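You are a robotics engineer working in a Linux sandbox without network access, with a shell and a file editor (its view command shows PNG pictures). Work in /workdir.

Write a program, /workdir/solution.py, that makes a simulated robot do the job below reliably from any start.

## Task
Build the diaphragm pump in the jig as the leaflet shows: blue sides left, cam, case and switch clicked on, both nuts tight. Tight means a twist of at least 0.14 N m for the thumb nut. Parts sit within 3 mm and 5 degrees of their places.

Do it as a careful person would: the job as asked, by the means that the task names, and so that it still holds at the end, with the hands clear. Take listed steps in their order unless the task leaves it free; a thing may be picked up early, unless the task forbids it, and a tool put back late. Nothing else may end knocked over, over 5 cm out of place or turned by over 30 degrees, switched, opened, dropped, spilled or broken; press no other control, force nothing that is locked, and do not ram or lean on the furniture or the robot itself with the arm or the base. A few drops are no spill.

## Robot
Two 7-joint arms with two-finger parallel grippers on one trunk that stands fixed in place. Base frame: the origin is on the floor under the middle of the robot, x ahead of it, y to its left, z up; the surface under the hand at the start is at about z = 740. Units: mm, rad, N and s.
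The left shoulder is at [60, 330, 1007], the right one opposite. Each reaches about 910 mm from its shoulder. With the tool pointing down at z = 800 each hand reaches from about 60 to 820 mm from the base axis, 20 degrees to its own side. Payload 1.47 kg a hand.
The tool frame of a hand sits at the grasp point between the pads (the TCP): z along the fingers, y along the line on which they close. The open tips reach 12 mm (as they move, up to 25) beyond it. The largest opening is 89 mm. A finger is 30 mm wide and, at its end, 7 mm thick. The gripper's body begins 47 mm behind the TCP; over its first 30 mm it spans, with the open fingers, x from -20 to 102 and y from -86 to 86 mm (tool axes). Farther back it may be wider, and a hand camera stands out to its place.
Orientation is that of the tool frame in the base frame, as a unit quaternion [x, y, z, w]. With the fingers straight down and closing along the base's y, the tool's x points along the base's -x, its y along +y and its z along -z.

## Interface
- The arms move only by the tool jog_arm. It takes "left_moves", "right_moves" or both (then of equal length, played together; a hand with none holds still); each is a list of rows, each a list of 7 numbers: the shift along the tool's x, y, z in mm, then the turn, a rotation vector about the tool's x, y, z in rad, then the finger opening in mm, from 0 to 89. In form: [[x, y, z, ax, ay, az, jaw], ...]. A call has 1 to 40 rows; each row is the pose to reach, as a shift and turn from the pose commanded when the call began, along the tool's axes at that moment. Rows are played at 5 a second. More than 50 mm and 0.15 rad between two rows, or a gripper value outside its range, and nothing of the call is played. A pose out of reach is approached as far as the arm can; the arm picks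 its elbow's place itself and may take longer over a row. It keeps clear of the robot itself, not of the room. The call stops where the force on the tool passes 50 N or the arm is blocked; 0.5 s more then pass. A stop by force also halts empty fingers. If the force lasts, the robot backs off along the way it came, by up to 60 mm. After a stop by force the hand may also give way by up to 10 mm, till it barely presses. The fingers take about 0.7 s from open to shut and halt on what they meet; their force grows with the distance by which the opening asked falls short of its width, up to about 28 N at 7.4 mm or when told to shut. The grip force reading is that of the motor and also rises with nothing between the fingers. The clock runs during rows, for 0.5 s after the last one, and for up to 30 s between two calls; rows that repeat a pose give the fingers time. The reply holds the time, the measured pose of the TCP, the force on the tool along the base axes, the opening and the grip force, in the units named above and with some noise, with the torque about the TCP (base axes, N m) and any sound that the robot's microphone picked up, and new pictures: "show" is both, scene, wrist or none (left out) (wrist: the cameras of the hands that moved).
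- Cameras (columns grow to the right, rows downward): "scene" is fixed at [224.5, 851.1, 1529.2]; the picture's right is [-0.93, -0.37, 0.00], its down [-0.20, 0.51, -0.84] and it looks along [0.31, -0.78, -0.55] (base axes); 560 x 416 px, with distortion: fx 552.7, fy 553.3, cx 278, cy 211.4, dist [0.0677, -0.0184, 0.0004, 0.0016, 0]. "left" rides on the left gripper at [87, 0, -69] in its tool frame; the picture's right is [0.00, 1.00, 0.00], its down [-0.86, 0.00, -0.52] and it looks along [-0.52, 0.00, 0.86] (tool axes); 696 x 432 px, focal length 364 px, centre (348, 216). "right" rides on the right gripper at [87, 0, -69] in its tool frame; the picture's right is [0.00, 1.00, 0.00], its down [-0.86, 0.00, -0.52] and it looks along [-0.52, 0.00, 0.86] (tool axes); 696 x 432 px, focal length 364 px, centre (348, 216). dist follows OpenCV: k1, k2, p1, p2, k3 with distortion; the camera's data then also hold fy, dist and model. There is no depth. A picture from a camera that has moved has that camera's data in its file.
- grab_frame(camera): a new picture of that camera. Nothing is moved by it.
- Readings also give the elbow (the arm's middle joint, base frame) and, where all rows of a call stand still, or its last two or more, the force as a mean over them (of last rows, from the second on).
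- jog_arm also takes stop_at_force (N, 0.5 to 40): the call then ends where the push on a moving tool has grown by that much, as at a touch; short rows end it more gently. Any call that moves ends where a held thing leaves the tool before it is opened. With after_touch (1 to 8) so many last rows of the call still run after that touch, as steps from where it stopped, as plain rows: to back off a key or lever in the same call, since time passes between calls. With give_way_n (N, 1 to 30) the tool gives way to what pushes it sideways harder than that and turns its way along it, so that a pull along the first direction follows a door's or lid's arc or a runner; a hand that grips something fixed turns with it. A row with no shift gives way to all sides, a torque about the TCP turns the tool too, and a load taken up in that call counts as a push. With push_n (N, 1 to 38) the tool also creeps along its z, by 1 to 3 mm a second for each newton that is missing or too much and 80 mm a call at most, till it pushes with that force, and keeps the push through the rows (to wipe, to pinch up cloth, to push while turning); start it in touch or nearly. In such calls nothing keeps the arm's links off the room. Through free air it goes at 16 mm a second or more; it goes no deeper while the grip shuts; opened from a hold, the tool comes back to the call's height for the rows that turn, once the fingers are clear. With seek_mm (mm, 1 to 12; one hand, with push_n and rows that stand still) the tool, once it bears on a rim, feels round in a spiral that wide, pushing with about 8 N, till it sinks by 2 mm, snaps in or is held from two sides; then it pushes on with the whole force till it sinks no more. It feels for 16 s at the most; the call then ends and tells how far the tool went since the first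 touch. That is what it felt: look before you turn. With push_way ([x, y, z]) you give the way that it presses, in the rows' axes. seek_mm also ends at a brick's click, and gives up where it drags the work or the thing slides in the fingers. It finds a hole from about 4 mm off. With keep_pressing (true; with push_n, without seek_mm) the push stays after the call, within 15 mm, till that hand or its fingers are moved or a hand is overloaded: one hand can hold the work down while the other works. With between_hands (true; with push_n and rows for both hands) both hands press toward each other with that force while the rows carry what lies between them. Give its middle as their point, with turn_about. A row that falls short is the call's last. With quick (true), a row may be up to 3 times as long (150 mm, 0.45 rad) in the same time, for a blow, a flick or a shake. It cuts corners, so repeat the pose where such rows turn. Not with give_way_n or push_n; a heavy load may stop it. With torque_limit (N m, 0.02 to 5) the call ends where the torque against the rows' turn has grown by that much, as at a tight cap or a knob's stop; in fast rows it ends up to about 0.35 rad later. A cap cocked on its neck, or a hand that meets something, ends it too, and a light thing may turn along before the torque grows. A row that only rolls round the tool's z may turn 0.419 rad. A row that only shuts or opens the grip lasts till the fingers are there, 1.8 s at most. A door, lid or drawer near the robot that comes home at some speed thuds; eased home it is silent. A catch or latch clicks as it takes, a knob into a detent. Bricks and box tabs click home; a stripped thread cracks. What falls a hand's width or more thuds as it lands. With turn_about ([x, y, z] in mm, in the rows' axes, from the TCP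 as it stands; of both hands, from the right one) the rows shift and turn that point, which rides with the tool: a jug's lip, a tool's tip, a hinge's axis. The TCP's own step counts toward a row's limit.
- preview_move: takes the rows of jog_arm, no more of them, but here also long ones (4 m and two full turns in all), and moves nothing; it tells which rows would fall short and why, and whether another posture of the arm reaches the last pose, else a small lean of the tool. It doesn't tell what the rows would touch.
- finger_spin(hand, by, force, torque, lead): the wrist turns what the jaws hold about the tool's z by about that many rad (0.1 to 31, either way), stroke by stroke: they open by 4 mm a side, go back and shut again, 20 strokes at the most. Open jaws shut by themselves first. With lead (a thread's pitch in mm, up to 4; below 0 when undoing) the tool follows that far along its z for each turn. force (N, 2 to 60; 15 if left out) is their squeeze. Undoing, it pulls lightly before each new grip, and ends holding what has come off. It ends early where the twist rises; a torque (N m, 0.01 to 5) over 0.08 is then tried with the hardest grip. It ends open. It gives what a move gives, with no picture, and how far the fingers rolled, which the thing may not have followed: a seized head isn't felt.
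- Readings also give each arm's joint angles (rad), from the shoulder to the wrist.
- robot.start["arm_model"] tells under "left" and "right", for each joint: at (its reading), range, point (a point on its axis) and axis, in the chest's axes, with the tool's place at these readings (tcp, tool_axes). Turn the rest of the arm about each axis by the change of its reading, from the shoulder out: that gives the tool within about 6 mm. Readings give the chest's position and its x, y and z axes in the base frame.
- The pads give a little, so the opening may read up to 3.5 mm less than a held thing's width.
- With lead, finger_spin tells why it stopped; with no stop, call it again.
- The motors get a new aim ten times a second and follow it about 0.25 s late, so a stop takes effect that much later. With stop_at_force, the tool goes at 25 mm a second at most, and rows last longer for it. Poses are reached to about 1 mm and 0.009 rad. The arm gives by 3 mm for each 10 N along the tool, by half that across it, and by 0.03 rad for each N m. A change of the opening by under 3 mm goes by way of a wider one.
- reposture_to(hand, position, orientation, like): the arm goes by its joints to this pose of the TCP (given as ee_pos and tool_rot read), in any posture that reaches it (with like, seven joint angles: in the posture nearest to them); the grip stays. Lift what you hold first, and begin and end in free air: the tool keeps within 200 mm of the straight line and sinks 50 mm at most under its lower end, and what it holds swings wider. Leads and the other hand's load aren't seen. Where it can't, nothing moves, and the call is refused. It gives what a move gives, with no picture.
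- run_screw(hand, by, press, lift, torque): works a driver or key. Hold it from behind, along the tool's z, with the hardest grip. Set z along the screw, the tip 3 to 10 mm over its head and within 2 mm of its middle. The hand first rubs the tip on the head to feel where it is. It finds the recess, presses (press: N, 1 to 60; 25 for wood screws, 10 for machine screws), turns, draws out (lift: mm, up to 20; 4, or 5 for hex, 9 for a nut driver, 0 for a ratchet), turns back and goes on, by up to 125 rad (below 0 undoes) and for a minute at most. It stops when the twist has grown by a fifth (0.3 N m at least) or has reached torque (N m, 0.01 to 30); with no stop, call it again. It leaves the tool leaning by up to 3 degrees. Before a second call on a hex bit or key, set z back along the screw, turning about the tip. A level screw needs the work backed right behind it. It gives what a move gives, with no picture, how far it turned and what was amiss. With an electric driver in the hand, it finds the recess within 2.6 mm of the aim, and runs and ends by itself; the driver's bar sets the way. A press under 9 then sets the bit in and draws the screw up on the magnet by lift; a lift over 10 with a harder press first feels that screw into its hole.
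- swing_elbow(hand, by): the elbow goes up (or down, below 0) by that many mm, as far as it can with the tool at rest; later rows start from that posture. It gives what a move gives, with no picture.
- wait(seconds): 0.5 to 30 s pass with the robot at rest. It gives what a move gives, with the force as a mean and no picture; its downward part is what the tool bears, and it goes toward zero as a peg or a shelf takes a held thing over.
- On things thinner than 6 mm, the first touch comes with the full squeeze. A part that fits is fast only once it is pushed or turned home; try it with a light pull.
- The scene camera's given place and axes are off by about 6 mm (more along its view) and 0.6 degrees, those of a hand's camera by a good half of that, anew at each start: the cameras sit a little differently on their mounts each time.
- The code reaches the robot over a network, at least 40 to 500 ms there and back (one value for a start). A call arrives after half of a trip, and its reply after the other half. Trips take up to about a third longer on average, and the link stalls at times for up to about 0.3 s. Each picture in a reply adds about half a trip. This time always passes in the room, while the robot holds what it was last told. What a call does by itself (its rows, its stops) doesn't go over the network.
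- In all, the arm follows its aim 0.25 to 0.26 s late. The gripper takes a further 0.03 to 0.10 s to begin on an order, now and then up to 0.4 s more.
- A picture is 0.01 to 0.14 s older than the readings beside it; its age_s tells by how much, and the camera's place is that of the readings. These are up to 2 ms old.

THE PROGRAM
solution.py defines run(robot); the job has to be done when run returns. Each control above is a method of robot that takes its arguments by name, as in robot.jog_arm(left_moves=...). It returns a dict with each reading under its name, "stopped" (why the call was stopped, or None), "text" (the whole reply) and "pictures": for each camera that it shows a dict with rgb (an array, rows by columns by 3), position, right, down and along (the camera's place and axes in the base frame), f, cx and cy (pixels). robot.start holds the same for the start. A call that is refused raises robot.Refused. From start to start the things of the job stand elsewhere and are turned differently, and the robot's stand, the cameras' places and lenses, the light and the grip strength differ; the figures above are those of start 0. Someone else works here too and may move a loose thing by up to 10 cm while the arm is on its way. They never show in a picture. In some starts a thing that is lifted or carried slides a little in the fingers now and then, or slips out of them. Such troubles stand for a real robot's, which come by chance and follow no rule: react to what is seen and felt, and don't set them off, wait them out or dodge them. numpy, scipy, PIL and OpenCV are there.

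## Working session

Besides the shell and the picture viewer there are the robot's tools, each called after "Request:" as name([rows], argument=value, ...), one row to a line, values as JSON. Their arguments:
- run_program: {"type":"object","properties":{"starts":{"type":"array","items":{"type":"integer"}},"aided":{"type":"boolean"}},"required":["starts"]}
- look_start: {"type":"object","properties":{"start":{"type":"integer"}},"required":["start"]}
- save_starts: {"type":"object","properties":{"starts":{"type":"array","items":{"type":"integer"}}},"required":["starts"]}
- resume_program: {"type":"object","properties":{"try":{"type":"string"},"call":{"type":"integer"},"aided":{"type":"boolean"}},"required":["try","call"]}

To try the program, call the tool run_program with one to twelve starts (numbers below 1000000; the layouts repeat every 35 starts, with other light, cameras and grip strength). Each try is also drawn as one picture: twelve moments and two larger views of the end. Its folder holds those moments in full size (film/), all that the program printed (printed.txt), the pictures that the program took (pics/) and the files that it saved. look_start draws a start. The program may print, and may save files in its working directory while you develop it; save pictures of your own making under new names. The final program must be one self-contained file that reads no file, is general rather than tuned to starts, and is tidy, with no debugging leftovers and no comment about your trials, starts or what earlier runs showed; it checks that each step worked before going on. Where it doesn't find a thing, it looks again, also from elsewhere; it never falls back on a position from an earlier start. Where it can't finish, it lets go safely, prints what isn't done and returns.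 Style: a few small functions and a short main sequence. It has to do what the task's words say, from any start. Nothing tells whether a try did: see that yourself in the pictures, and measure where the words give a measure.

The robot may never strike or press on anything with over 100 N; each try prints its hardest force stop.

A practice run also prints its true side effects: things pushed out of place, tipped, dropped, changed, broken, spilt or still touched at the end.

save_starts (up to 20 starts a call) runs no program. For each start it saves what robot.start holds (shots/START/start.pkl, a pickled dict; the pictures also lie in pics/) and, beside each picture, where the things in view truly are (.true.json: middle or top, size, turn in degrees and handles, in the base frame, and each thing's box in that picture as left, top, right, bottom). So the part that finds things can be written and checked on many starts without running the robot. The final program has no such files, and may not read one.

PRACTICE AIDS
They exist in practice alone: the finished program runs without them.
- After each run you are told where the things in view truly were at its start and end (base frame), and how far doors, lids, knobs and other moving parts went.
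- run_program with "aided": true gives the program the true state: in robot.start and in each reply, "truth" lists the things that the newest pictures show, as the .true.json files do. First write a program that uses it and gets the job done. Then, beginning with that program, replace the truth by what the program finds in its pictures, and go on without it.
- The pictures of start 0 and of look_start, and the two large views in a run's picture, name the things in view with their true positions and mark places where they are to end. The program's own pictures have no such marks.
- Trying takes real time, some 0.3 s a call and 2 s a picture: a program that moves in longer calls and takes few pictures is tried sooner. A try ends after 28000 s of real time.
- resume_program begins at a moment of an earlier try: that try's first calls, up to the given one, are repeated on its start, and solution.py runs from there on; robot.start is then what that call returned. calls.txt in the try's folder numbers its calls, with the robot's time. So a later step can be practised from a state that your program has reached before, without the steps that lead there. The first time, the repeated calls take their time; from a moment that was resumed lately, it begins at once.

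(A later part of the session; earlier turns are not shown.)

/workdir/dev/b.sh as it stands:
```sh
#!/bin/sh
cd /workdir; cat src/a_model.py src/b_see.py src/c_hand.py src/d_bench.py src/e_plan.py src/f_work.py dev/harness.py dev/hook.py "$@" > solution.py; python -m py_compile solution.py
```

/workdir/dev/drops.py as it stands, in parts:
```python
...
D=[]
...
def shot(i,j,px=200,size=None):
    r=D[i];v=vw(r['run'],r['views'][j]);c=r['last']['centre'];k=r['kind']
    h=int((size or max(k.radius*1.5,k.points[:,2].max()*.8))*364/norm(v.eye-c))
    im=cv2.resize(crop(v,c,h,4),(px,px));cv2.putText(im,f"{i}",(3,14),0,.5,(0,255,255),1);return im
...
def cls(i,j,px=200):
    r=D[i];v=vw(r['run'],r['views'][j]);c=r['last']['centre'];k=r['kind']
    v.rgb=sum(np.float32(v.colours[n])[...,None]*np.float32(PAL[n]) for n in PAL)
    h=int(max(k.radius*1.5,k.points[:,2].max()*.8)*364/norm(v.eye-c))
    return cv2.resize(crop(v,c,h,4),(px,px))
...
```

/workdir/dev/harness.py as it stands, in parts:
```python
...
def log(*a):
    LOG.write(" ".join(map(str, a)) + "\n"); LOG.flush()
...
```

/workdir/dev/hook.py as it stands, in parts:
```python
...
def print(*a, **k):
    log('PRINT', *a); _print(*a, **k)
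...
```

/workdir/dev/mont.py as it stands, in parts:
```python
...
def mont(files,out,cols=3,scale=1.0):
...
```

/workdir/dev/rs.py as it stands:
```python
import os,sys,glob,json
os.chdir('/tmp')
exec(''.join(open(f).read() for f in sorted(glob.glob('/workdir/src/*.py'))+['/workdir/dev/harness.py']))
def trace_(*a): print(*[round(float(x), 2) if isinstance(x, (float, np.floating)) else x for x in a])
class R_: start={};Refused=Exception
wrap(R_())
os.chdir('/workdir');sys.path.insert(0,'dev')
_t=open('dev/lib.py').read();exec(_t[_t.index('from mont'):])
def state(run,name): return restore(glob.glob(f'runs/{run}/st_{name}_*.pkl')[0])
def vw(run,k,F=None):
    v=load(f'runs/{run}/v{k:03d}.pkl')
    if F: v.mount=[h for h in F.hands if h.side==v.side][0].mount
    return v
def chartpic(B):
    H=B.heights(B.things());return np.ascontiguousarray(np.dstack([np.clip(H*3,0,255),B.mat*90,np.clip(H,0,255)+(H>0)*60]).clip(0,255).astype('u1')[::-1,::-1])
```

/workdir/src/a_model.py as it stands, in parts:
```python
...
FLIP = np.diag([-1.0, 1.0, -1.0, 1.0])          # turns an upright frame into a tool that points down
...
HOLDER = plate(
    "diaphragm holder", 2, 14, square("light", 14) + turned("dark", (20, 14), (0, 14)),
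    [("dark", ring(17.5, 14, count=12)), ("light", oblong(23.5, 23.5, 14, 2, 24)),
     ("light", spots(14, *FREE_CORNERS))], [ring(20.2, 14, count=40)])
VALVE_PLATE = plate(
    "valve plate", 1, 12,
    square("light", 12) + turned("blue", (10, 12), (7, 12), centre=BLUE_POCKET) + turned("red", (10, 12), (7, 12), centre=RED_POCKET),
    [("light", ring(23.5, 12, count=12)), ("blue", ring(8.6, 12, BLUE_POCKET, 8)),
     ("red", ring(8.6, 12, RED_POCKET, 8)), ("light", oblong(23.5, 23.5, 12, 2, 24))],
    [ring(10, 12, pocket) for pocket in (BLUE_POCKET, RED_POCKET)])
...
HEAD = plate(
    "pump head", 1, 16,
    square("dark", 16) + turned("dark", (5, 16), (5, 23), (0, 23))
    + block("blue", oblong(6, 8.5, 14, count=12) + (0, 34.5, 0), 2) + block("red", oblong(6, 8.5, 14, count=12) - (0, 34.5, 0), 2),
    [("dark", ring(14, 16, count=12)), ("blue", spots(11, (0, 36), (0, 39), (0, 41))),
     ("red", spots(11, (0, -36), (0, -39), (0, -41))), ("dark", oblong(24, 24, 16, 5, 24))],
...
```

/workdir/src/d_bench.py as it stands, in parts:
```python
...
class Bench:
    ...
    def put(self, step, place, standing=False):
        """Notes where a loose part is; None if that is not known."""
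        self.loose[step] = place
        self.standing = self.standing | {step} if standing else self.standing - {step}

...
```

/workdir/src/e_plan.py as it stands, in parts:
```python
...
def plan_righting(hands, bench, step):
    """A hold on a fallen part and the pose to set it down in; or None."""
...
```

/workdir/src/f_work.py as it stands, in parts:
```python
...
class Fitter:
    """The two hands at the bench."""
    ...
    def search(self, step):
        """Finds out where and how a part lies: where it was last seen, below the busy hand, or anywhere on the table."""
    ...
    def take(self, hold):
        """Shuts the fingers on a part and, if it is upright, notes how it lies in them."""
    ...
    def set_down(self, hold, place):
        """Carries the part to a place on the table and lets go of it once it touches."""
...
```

View /tmp/m.png

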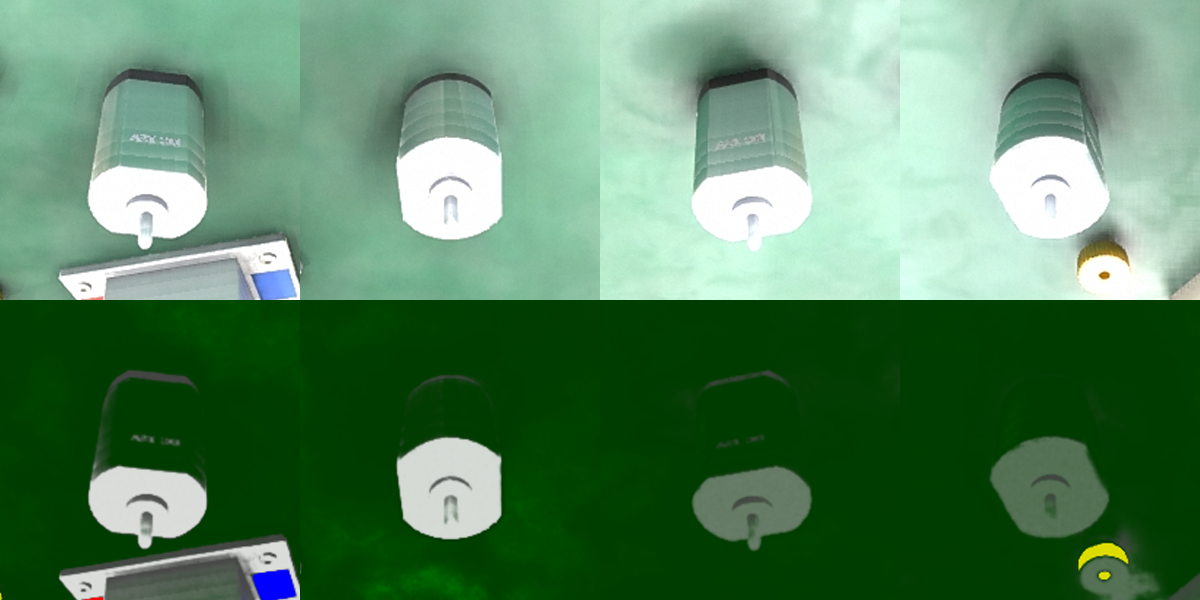

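```bash
cd /workdir; export OMP_NUM_THREADS=1 OPENBLAS_NUM_THREADS=1; cat > /tmp/v1.py <<'E'
exec(open('/workdir/dev/drops.py').read())
n=len(D[64]['views']);print(D[64])
mont([shot(64,j,240) for j in range(n)]+[cls(64,j,240) for j in range(n)],'/tmp/m.png',n)
E
python /tmp/v1.py | cut -c1-400
```

```text
{'step': 3, 'lean': 0.27, 'spot': [439.9743293560657, 55.02078465874749], 'views': [65, 66, 67, 68], 'first': {'name': 'wobble plate', 'centre': [447.0, 49.0, 748.0], 'size': [34.0, 34.0, 17.0], 'yaw': -23.0, 'tilt': 0, 'foot_top_z': [740.0, 757.0]}, 'last': {'name': 'wobble plate', 'centre': [489.0, 3.0, 748.0], 'size': [34.0, 34.0, 17.0], 'yaw': -28.0, 'tilt': 0, 'foot_top_z': [740.0, 757.0]}, '
       [ 15.71,   6.51,  17.  ],
       [ 13.49,  10.35,  17.  ],
       [ 10.35,  13.49,  17.  ],
       [  6.51,  15.71,  17.  ],
       [  2.22,  16.85,  17.  ],
       [ -2.22,  16.85,  17.  ],
       [ -6.51,  15.71,  17.  ],
       [-10.35,  13.49,  17.  ],
       [-13.49,  10.35,  17.  ],
       [-15.71,   6.51,  17.  ],
       [-16.85,   2.22,  17.  ],
       [-16.85,  -2.22,  17.  ],
       [-15.71,  -6.51,  17.  ],
       [-13.49, -10.35,  17.  ],
       [-10.35, -13.49,  17.  ],
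       [ -6.51, -15.71,  17.  ],
       [ -2.22, -16.85,  17.  ],
       [  2.22, -16.85,  17.  ],
       [  6.51, -15.71,  17.  ],
       [ 10.35, -13.49,  17.  ],
       [ 13.49, -10.35,  17.  ],
       [ 15.71,  -6.51,  17.  ],
       [ 16.85,  -2.22,  17.  ]]), waist=8, bands=[('orange', array([[0., 0., 0.],
       [0., 0., 0.],
       [0., 0., 0.],
       [0., 0., 0.],
       [0., 0., 0.],
       [0., 0., 0.],
       [0., 0., 0.],
       [0., 0., 0.],
       [0., 0., 0.],
       [0., 0., 0.],
       [0., 0., 0.],
       [0., 0., 0.],
       [0., 0., 0.],
       [0., 0., 0.],
       [0., 0., 0.],
       [0., 0., 0.],
       [0., 0., 0.],
       [0., 0., 0.],
       [0., 0., 0.],
       [0., 0., 0.],
       [0., 0., 0.],
       [0., 0., 0.],
       [0., 0., 0.],
       [0., 0., 0.]]), array([[ 11.9 ,   1.57,   0.  ],
       [ 11.09,   4.59,   0.  ],
       [  9.52,   7.31,   0.  ],
       [  7.31,   9.52,   0.  ],
       [  4.59,  11.09,   0.  ],
       [  1.57,  11.9 ,   0.  ],
       [ -1.57,  11.9 ,   0.  ],
       [ -4.59,  11.09,   0.  ],
       [ -7.31,   9.52,   0.  ],
       [ -9.52,   7.31,   0.  ],
       [-11.09,   4.59,   0.  ],
       [-11.9 ,   1.57,   0.  ],
       [-11.9 ,  -1.57,   0.  ],
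       [-11.09,  -4.59,   0.  ],
       [ -9.52,  -7.31,   0.  ],
       [ -7.31,  -9.52,   0.  ],
       [ -4.59, -11.09,   0.  ],
       [ -1.57, -11.9 ,   0.  ],
       [  1.57, -11.9 ,   0.  ],
       [  4.59, -11.09,   0.  ],
       [  7.31,  -9.52,   0.  ],
       [  9.52,  -7.31,   0.  ],
       [ 11.09,  -4.59,   0.  ],
       [ 11.9 ,  -1.57,   0.  ]])), ('orange', array([[ 11.9 ,   1.57,   0.  ],
       [ 11.09,   4.59,   0.  ],
       [  9.52,   7.31,   0.  ],
       [  7.31,   9.52,   0.  ],
       [  4.59,  11.09,   0.  ],
       [  1.57,  11.9 ,   0.  ],
       [ -1.57,  11.9 ,   0.  ],
       [ -4.59,  11.09,   0.  ],
       [ -7.31,   9.52,   0.  ],
       [ -9.52,   7.31,   0.  ],
       [-11.09,   4.59,   0.  ],
       [-11.9 ,   1.57,   0.  ],
       [-11.9 ,  -1.57,   0.  ],
       [-11.09,  -4.59,   0.  ],
       [ -9.52,  -7.31,   0.  ],
       [ -7.31,  -9.52,   0.  ],
       [ -4.59, -11.09,   0.  ],
       [ -1.57, -11.9 ,   0.  ],
       [  1.57, -11.9 ,   0.  ],
       [  4.59, -11.09,   0.  ],
       [  7.31,  -9.52,   0.  ],
       [  9.52,  -7.31,   0.  ],
       [ 11.09,  -4.59,   0.  ],
       [ 11.9 ,  -1.57,   0.  ]]), array([[ 11.9 ,   1.57,   5.  ],
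       [ 11.09,   4.59,   5.  ],
       [  9.52,   7.31,   5.  ],
       [  7.31,   9.52,   5.  ],
       [  4.59,  11.09,   5.  ],
       [  1.57,  11.9 ,   5.  ],
       [ -1.57,  11.9 ,   5.  ],
       [ -4.59,  11.09,   5.  ],
       [ -7.31,   9.52,   5.  ],
       [ -9.52,   7.31,   5.  ],
       [-11.09,   4.59,   5.  ],
       [-11.9 ,   1.57,   5.  ],
       [-11.9 ,  -1.57,   5.  ],
       [-11.09,  -4.59,   5.  ],
       [ -9.52,  -7.31,   5.  ],
       [ -7.31,  -9.52,   5.  ],
       [ -4.59, -11.09,   5.  ],
       [ -1.57, -11.9 ,   5.  ],
       [  1.57, -11.9 ,   5.  ],
       [  4.59, -11.09,   5.  ],
       [  7.31,  -9.52,   5.  ],
       [  9.52,  -7.31,   5.  ],
       [ 11.09,  -4.59,   5.  ],
       [ 11.9 ,  -1.57,   5.  ]])), ('orange', array([[ 11.9 ,   1.57,   5.  ],
       [ 11.09,   4.59,   5.  ],
       [  9.52,   7.31,   5.  ],
       [  7.31,   9.52,   5.  ],
       [  4.59,  11.09,   5.  ],
       [  1.57,  11.9 ,   5.  ],
       [ -1.57,  11.9 ,   5.  ],
       [ -4.59,  11.09,   5.  ],
       [ -7.31,   9.52,   5.  ],
       [ -9.52,   7.31,   5.  ],
       [-11.09,   4.59,   5.  ],
       [-11.9 ,   1.57,   5.  ],
       [-11.9 ,  -1.57,   5.  ],
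       [-11.09,  -4.59,   5.  ],
       [ -9.52,  -7.31,   5.  ],
       [ -7.31,  -9.52,   5.  ],
       [ -4.59, -11.09,   5.  ],
       [ -1.57, -11.9 ,   5.  ],
       [  1.57, -11.9 ,   5.  ],
       [  4.59, -11.09,   5.  ],
       [  7.31,  -9.52,   5.  ],
       [  9.52,  -7.31,   5.  ],
       [ 11.09,  -4.59,   5.  ],
       [ 11.9 ,  -1.57,   5.  ]]), array([[ 16.85,   2.22,   8.  ],
       [ 15.71,   6.51,   8.  ],
       [ 13.49,  10.35,   8.  ],
       [ 10.35,  13.49,   8.  ],
       [  6.51,  15.71,   8.  ],
       [  2.22,  16.85,   8.  ],
       [ -2.22,  16.85,   8.  ],
       [ -6.51,  15.71,   8.  ],
       [-10.35,  13.49,   8.  ],
       [-13.49,  10.35,   8.  ],
       [-15.71,   6.51,   8.  ],
       [-16.85,   2.22,   8.  ],
       [-16.85,  -2.22,   8.  ],
       [-15.71,  -6.51,   8.  ],
       [-13.49, -10.35,   8.  ],
       [-10.35, -13.49,   8.  ],
       [ -6.51, -15.71,   8.  ],
       [ -2.22, -16.85,   8.  ],
       [  2.22, -16.85,   8.  ],
       [  6.51, -15.71,   8.  ],
       [ 10.35, -13.49,   8.  ],
       [ 13.49, -10.35,   8.  ],
       [ 15.71,  -6.51,   8.  ],
       [ 16.85,  -2.22,   8.  ]])), ('orange', array([[ 16.85,   2.22,   8.  ],
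       [ 15.71,   6.51,   8.  ],
       [ 13.49,  10.35,   8.  ],
       [ 10.35,  13.49,   8.  ],
       [  6.51,  15.71,   8.  ],
       [  2.22,  16.85,   8.  ],
       [ -2.22,  16.85,   8.  ],
       [ -6.51,  15.71,   8.  ],
       [-10.35,  13.49,   8.  ],
       [-13.49,  10.35,   8.  ],
       [-15.71,   6.51,   8.  ],
       [-16.85,   2.22,   8.  ],
       [-16.85,  -2.22,   8.  ],
       [-15.71,  -6.51,   8.  ],
       [-13.49, -10.35,   8.  ],
       [-10.35, -13.49,   8.  ],
       [ -6.51, -15.71,   8.  ],
       [ -2.22, -16.85,   8.  ],
       [  2.22, -16.85,   8.  ],
       [  6.51, -15.71,   8.  ],
       [ 10.35, -13.49,   8.  ],
       [ 13.49, -10.35,   8.  ],
       [ 15.71,  -6.51,   8.  ],
       [ 16.85,  -2.22,   8.  ]]), array([[ 16.85,   2.22,  17.  ],
       [ 15.71,   6.51,  17.  ],
       [ 13.49,  10.35,  17.  ],
       [ 10.35,  13.49,  17.  ],
       [  6.51,  15.71,  17.  ],
       [  2.22,  16.85,  17.  ],
       [ -2.22,  16.85,  17.  ],
       [ -6.51,  15.71,  17.  ],
       [-10.35,  13.49,  17.  ],
       [-13.49,  10.35,  17.  ],
       [-15.71,   6.51,  17.  ],
       [-16.85,   2.22,  17.  ],
       [-16.85,  -2.22,  17.  ],
       [-15.71,  -6.51,  17.  ],
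       [-13.49, -10.35,  17.  ],
       [-10.35, -13.49,  17.  ],
       [ -6.51, -15.71,  17.  ],
       [ -2.22, -16.85,  17.  ],
       [  2.22, -16.85,  17.  ],
       [  6.51, -15.71,  17.  ],
       [ 10.35, -13.49,  17.  ],
       [ 13.49, -10.35,  17.  ],
       [ 15.71,  -6.51,  17.  ],
       [ 16.85,  -2.22,  17.  ]])), ('orange', array([[ 16.85,   2.22,  17.  ],
       [ 15.71,   6.51,  17.  ],
       [ 13.49,  10.35,  17.  ],
       [ 10.35,  13.49,  17.  ],
       [  6.51,  15.71,  17.  ],
       [  2.22,  16.85,  17.  ],
       [ -2.22,  16.85,  17.  ],
       [ -6.51,  15.71,  17.  ],
       [-10.35,  13.49,  17.  ],
       [-13.49,  10.35,  17.  ],
       [-15.71,   6.51,  17.  ],
       [-16.85,   2.22,  17.  ],
       [-16.85,  -2.22,  17.  ],
       [-15.71,  -6.51,  17.  ],
       [-13.49, -10.35,  17.  ],
       [-10.35, -13.49,  17.  ],
       [ -6.51, -15.71,  17.  ],
       [ -2.22, -16.85,  17.  ],
       [  2.22, -16.85,  17.  ],
       [  6.51, -15.71,  17.  ],
       [ 10.35, -13.49,  17.  ],
       [ 13.49, -10.35,  17.  ],
       [ 15.71,  -6.51,  17.  ],
       [ 16.85,  -2.22,  17.  ]]), array([[ 0.,  0., 17.],
       [ 0.,  0., 17.],
       [ 0.,  0., 17.],
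       [ 0.,  0., 17.],
       [ 0.,  0., 17.],
       [ 0.,  0., 17.],
       [ 0.,  0., 17.],
       [ 0.,  0., 17.],
       [ 0.,  0., 17.],
       [ 0.,  0., 17.],
       [ 0.,  0., 17.],
       [ 0.,  0., 17.],
       [ 0.,  0., 17.],
       [ 0.,  0., 17.],
       [ 0.,  0., 17.],
       [ 0.,  0., 17.],
       [ 0.,  0., 17.],
       [ 0.,  0., 17.],
       [ 0.,  0., 17.],
       [ 0.,  0., 17.],
       [ 0.,  0., 17.],
       [ 0.,  0., 17.],
       [ 0.,  0., 17.],
       [ 0.,  0., 17.]])), ('light', array([[ 12.89,   1.7 ,  17.  ],
       [ 12.01,   4.97,  17.  ],
       [ 10.31,   7.91,  17.  ],
       [  7.91,  10.31,  17.  ],
       [  4.97,  12.01,  17.  ],
       [  1.7 ,  12.89,  17.  ],
       [ -1.7 ,  12.89,  17.  ],
       [ -4.97,  12.01,  17.  ],
       [ -7.91,  10.31,  17.  ],
       [-10.31,   7.91,  17.  ],
       [-12.01,   4.97,  17.  ],
       [-12.89,   1.7 ,  17.  ],
       [-12.89,  -1.7 ,  17.  ],
       [-12.01,  -4.97,  17.  ],
       [-10.31,  -7.91,  17.  ],
       [ -7.91, -10.31,  17.  ],
       [ -4.97, -12.01,  17.  ],
       [ -1.7 , -12.89,  17.  ],
       [  1.7 , -12.89,  17.  ],
       [  4.97, -12.01,  17.  ],
       [  7.91, -10.31,  17.  ],
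       [ 10.31,  -7.91,  17.  ],
       [ 12.01,  -4.97,  17.  ],
       [ 12.89,  -1.7 ,  17.  ]]), array([[ 8.92,  1.17, 17.  ],
       [ 8.31,  3.44, 17.  ],
       [ 7.14,  5.48, 17.  ],
       [ 5.48,  7.14, 17.  ],
       [ 3.44,  8.31, 17.  ],
       [ 1.17,  8.92, 17.  ],
       [-1.17,  8.92, 17.  ],
       [-3.44,  8.31, 17.  ],
       [-5.48,  7.14, 17.  ],
       [-7.14,  5.48, 17.  ],
       [-8.31,  3.44, 17.  ],
       [-8.92,  1.17, 17.  ],
       [-8.92, -1.17, 17.  ],
       [-8.31, -3.44, 17.  ],
       [-7.14, -5.48, 17.  ],
       [-5.48, -7.14, 17.  ],
       [-3.44, -8.31, 17.  ],
       [-1.17, -8.92, 17.  ],
       [ 1.17, -8.92, 17.  ],
       [ 3.44, -8.31, 17.  ],
       [ 5.48, -7.14, 17.  ],
       [ 7.14, -5.48, 17.  ],
       [ 8.31, -3.44, 17.  ],
       [ 8.92, -1.17, 17.  ]]))], marks=[('orange', array([[ 3.46,  2.  , 17.  ],
       [ 0.  ,  4.  , 17.  ],
       [-3.46,  2.  , 17.  ],
       [-3.46, -2.  , 17.  ],
       [-0.  , -4.  , 17.  ],
       [ 3.46, -2.  , 17.  ]])), ('orange', array([[ 14.71,   2.93,  17.  ],
       [ 12.47,   8.33,  17.  ],
       [  8.33,  12.47,  17.  ],
       [  2.93,  14.71,  17.  ],
       [ -2.93,  14.71,  17.  ],
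       [ -8.33,  12.47,  17.  ],
       [-12.47,   8.33,  17.  ],
       [-14.71,   2.93,  17.  ],
       [-14.71,  -2.93,  17.  ],
       [-12.47,  -8.33,  17.  ],
       [ -8.33, -12.47,  17.  ],
       [ -2.93, -14.71,  17.  ],
       [  2.93, -14.71,  17.  ],
       [  8.33, -12.47,  17.  ],
       [ 12.47,  -8.33,  17.  ],
       [ 14.71,  -2.93,  17.  ]]))], edges=array([[[ 16.96,   1.11,  16.  ],
        [ -0.13,   1.99,   0.  ]],

       [[ 16.67,   3.32,  16.  ],
        [ -0.39,   1.96,   0.  ]],

       [[ 16.1 ,   5.46,  16.  ],
        [ -0.64,   1.89,   0.  ]],

       [[ 15.25,   7.52,  16.  ],
        [ -0.88,   1.79,   0.  ]],

       [[ 14.13,   9.44,  16.  ],
        [ -1.11,   1.66,   0.  ]],

       [[ 12.78,  11.21,  16.  ],
        [ -1.32,   1.5 ,   0.  ]],

       [[ 11.21,  12.78,  16.  ],
        [ -1.5 ,   1.32,   0.  ]],

       [[  9.44,  14.13,  16.  ],
        [ -1.66,   1.11,   0.  ]],

       [[  7.52,  15.25,  16.  ],
        [ -1.79,   0.88,   0.  ]],

       [[  5.46,  16.1 ,  16.  ],
        [ -1.89,   0.64,   0.  ]],

       [[  3.32,  16.67,  16.  ],
        [ -1.96,   0.39,   0.  ]],

       [[  1.11,  16.96,  16.  ],
        [ -1.99,   0.13,   0.  ]],

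       [[ -1.11,  16.96,  16.  ],
        [ -1.99,  -0.13,   0.  ]],

       [[ -3.32,  16.67,  16.  ],
        [ -1.96,  -0.39,   0.  ]],

       [[ -5.46,  16.1 ,  16.  ],
        [ -1.89,  -0.64,   0.  ]],

       [[ -7.52,  15.25,  16.  ],
        [ -1.79,  -0.88,   0.  ]],

       [[ -9.44,  14.13,  16.  ],
        [ -1.66,  -1.11,   0.  ]],

       [[-11.21,  12.78,  16.  ],
        [ -1.5 ,  -1.32,   0.  ]],

       [[-12.78,  11.21,  16.  ],
        [ -1.32,  -1.5 ,   0.  ]],

       [[-14.13,   9.44,  16.  ],
        [ -1.11,  -1.66,   0.  ]],

       [[-15.25,   7.52,  16.  ],
        [ -0.88,  -1.79,   0.  ]],

       [[-16.1 ,   5.46,  16.  ],
        [ -0.64,  -1.89,   0.  ]],

       [[-16.67,   3.32,  16.  ],
        [ -0.39,  -1.96,   0.  ]],

       [[-16.96,   1.11,  16.  ],
        [ -0.13,  -1.99,   0.  ]],

       [[-16.96,  -1.11,  16.  ],
        [  0.13,  -1.99,   0.  ]],

       [[-16.67,  -3.32,  16.  ],
        [  0.39,  -1.96,   0.  ]],

       [[-16.1 ,  -5.46,  16.  ],
        [  0.64,  -1.89,   0.  ]],

       [[-15.25,  -7.52,  16.  ],
        [  0.88,  -1.79,   0.  ]],

       [[-14.13,  -9.44,  16.  ],
        [  1.11,  -1.66,   0.  ]],

       [[-12.78, -11.21,  16.  ],
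        [  1.32,  -1.5 ,   0.  ]],

       [[-11.21, -12.78,  16.  ],
        [  1.5 ,  -1.32,   0.  ]],

       [[ -9.44, -14.13,  16.  ],
        [  1.66,  -1.11,   0.  ]],

       [[ -7.52, -15.25,  16.  ],
        [  1.79,  -0.88,   0.  ]],

       [[ -5.46, -16.1 ,  16.  ],
        [  1.89,  -0.64,   0.  ]],

       [[ -3.32, -16.67,  16.  ],
        [  1.96,  -0.39,   0.  ]],

       [[ -1.11, -16.96,  16.  ],
        [  1.99,  -0.13,   0.  ]],

       [[  1.11, -16.96,  16.  ],
        [  1.99,   0.13,   0.  ]],

       [[  3.32, -16.67,  16.  ],
        [  1.96,   0.39,   0.  ]],

       [[  5.46, -16.1 ,  16.  ],
        [  1.89,   0.64,   0.  ]],

       [[  7.52, -15.25,  16.  ],
        [  1.79,   0.88,   0.  ]],

       [[  9.44, -14.13,  16.  ],
        [  1.66,   1.11,   0.  ]],

       [[ 11.21, -12.78,  16.  ],
        [  1.5 ,   1.32,   0.  ]],

       [[ 12.78, -11.21,  16.  ],
        [  1.32,   1.5 ,   0.  ]],

       [[ 14.13,  -9.44,  16.  ],
        [  1.11,   1.66,   0.  ]],

       [[ 15.25,  -7.52,  16.  ],
        [  0.88,   1.79,   0.  ]],

       [[ 16.1 ,  -5.46,  16.  ],
        [  0.64,   1.89,   0.  ]],

       [[ 16.67,  -3.32,  16.  ],
        [  0.39,   1.96,   0.  ]],

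       [[ 16.96,  -1.11,  16.  ],
        [  0.13,   1.99,   0.  ]]]), grips=[Grip(angle=0, width=34, low=7, aside=0.0)])}
```

View /tmp/m.png

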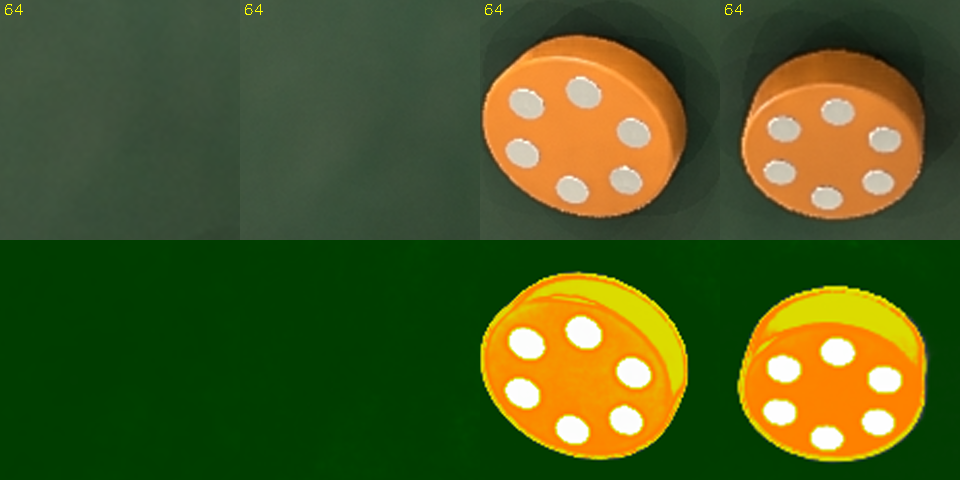

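```bash
cd /workdir; cat > dev/x_flip.py <<'E'

# ---- dev only: turn plates upside down first, to exercise the recovery
_fit_on3 = Fitter.fit_on
_rng3 = []
def _fit_on4(self, step):
    if not _rng3: _rng3.append(np.random.default_rng(1 + int(abs(self.hands[0].robot.start['left_ee_pos'][0] * 10))))
    if step.kind in (HOLDER, VALVE_PLATE, HEAD) and step in self.bench.standing and _rng3[0].random() < 0.3:
        try:
            self.bench.put(step, self.bench.loose[step] @ step.kind.over)
            for k in range(2):
                hold = plan_righting(self.hands, self.bench, step)
                if hold is None: break
                self.take(hold); self.set_down(hold, hold.goal)
                if k == 0:
                    self.search(step)
                    if self.bench.loose[step][:3, 2] @ hold.goal[:3, 2] < 0: self.bench.put(step, self.bench.loose[step] @ step.kind.over)
        except Trouble as t: log('flip trouble', t)
        self.bench.put(step, None)
        log('FORCED FLIP done')
    _fit_on3(self, step)
Fitter.fit_on = _fit_on4
E
sh dev/b.sh dev/x_slip.py dev/x_flip.py; rm -rf runs/02[7-9]_*/*.pkl runs/030_*/*.pkl runs/031_*/*.pkl; df -h /workdir | tail -1
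```

```text
/dev/vda        252G  8.6G   73G  11% /
```

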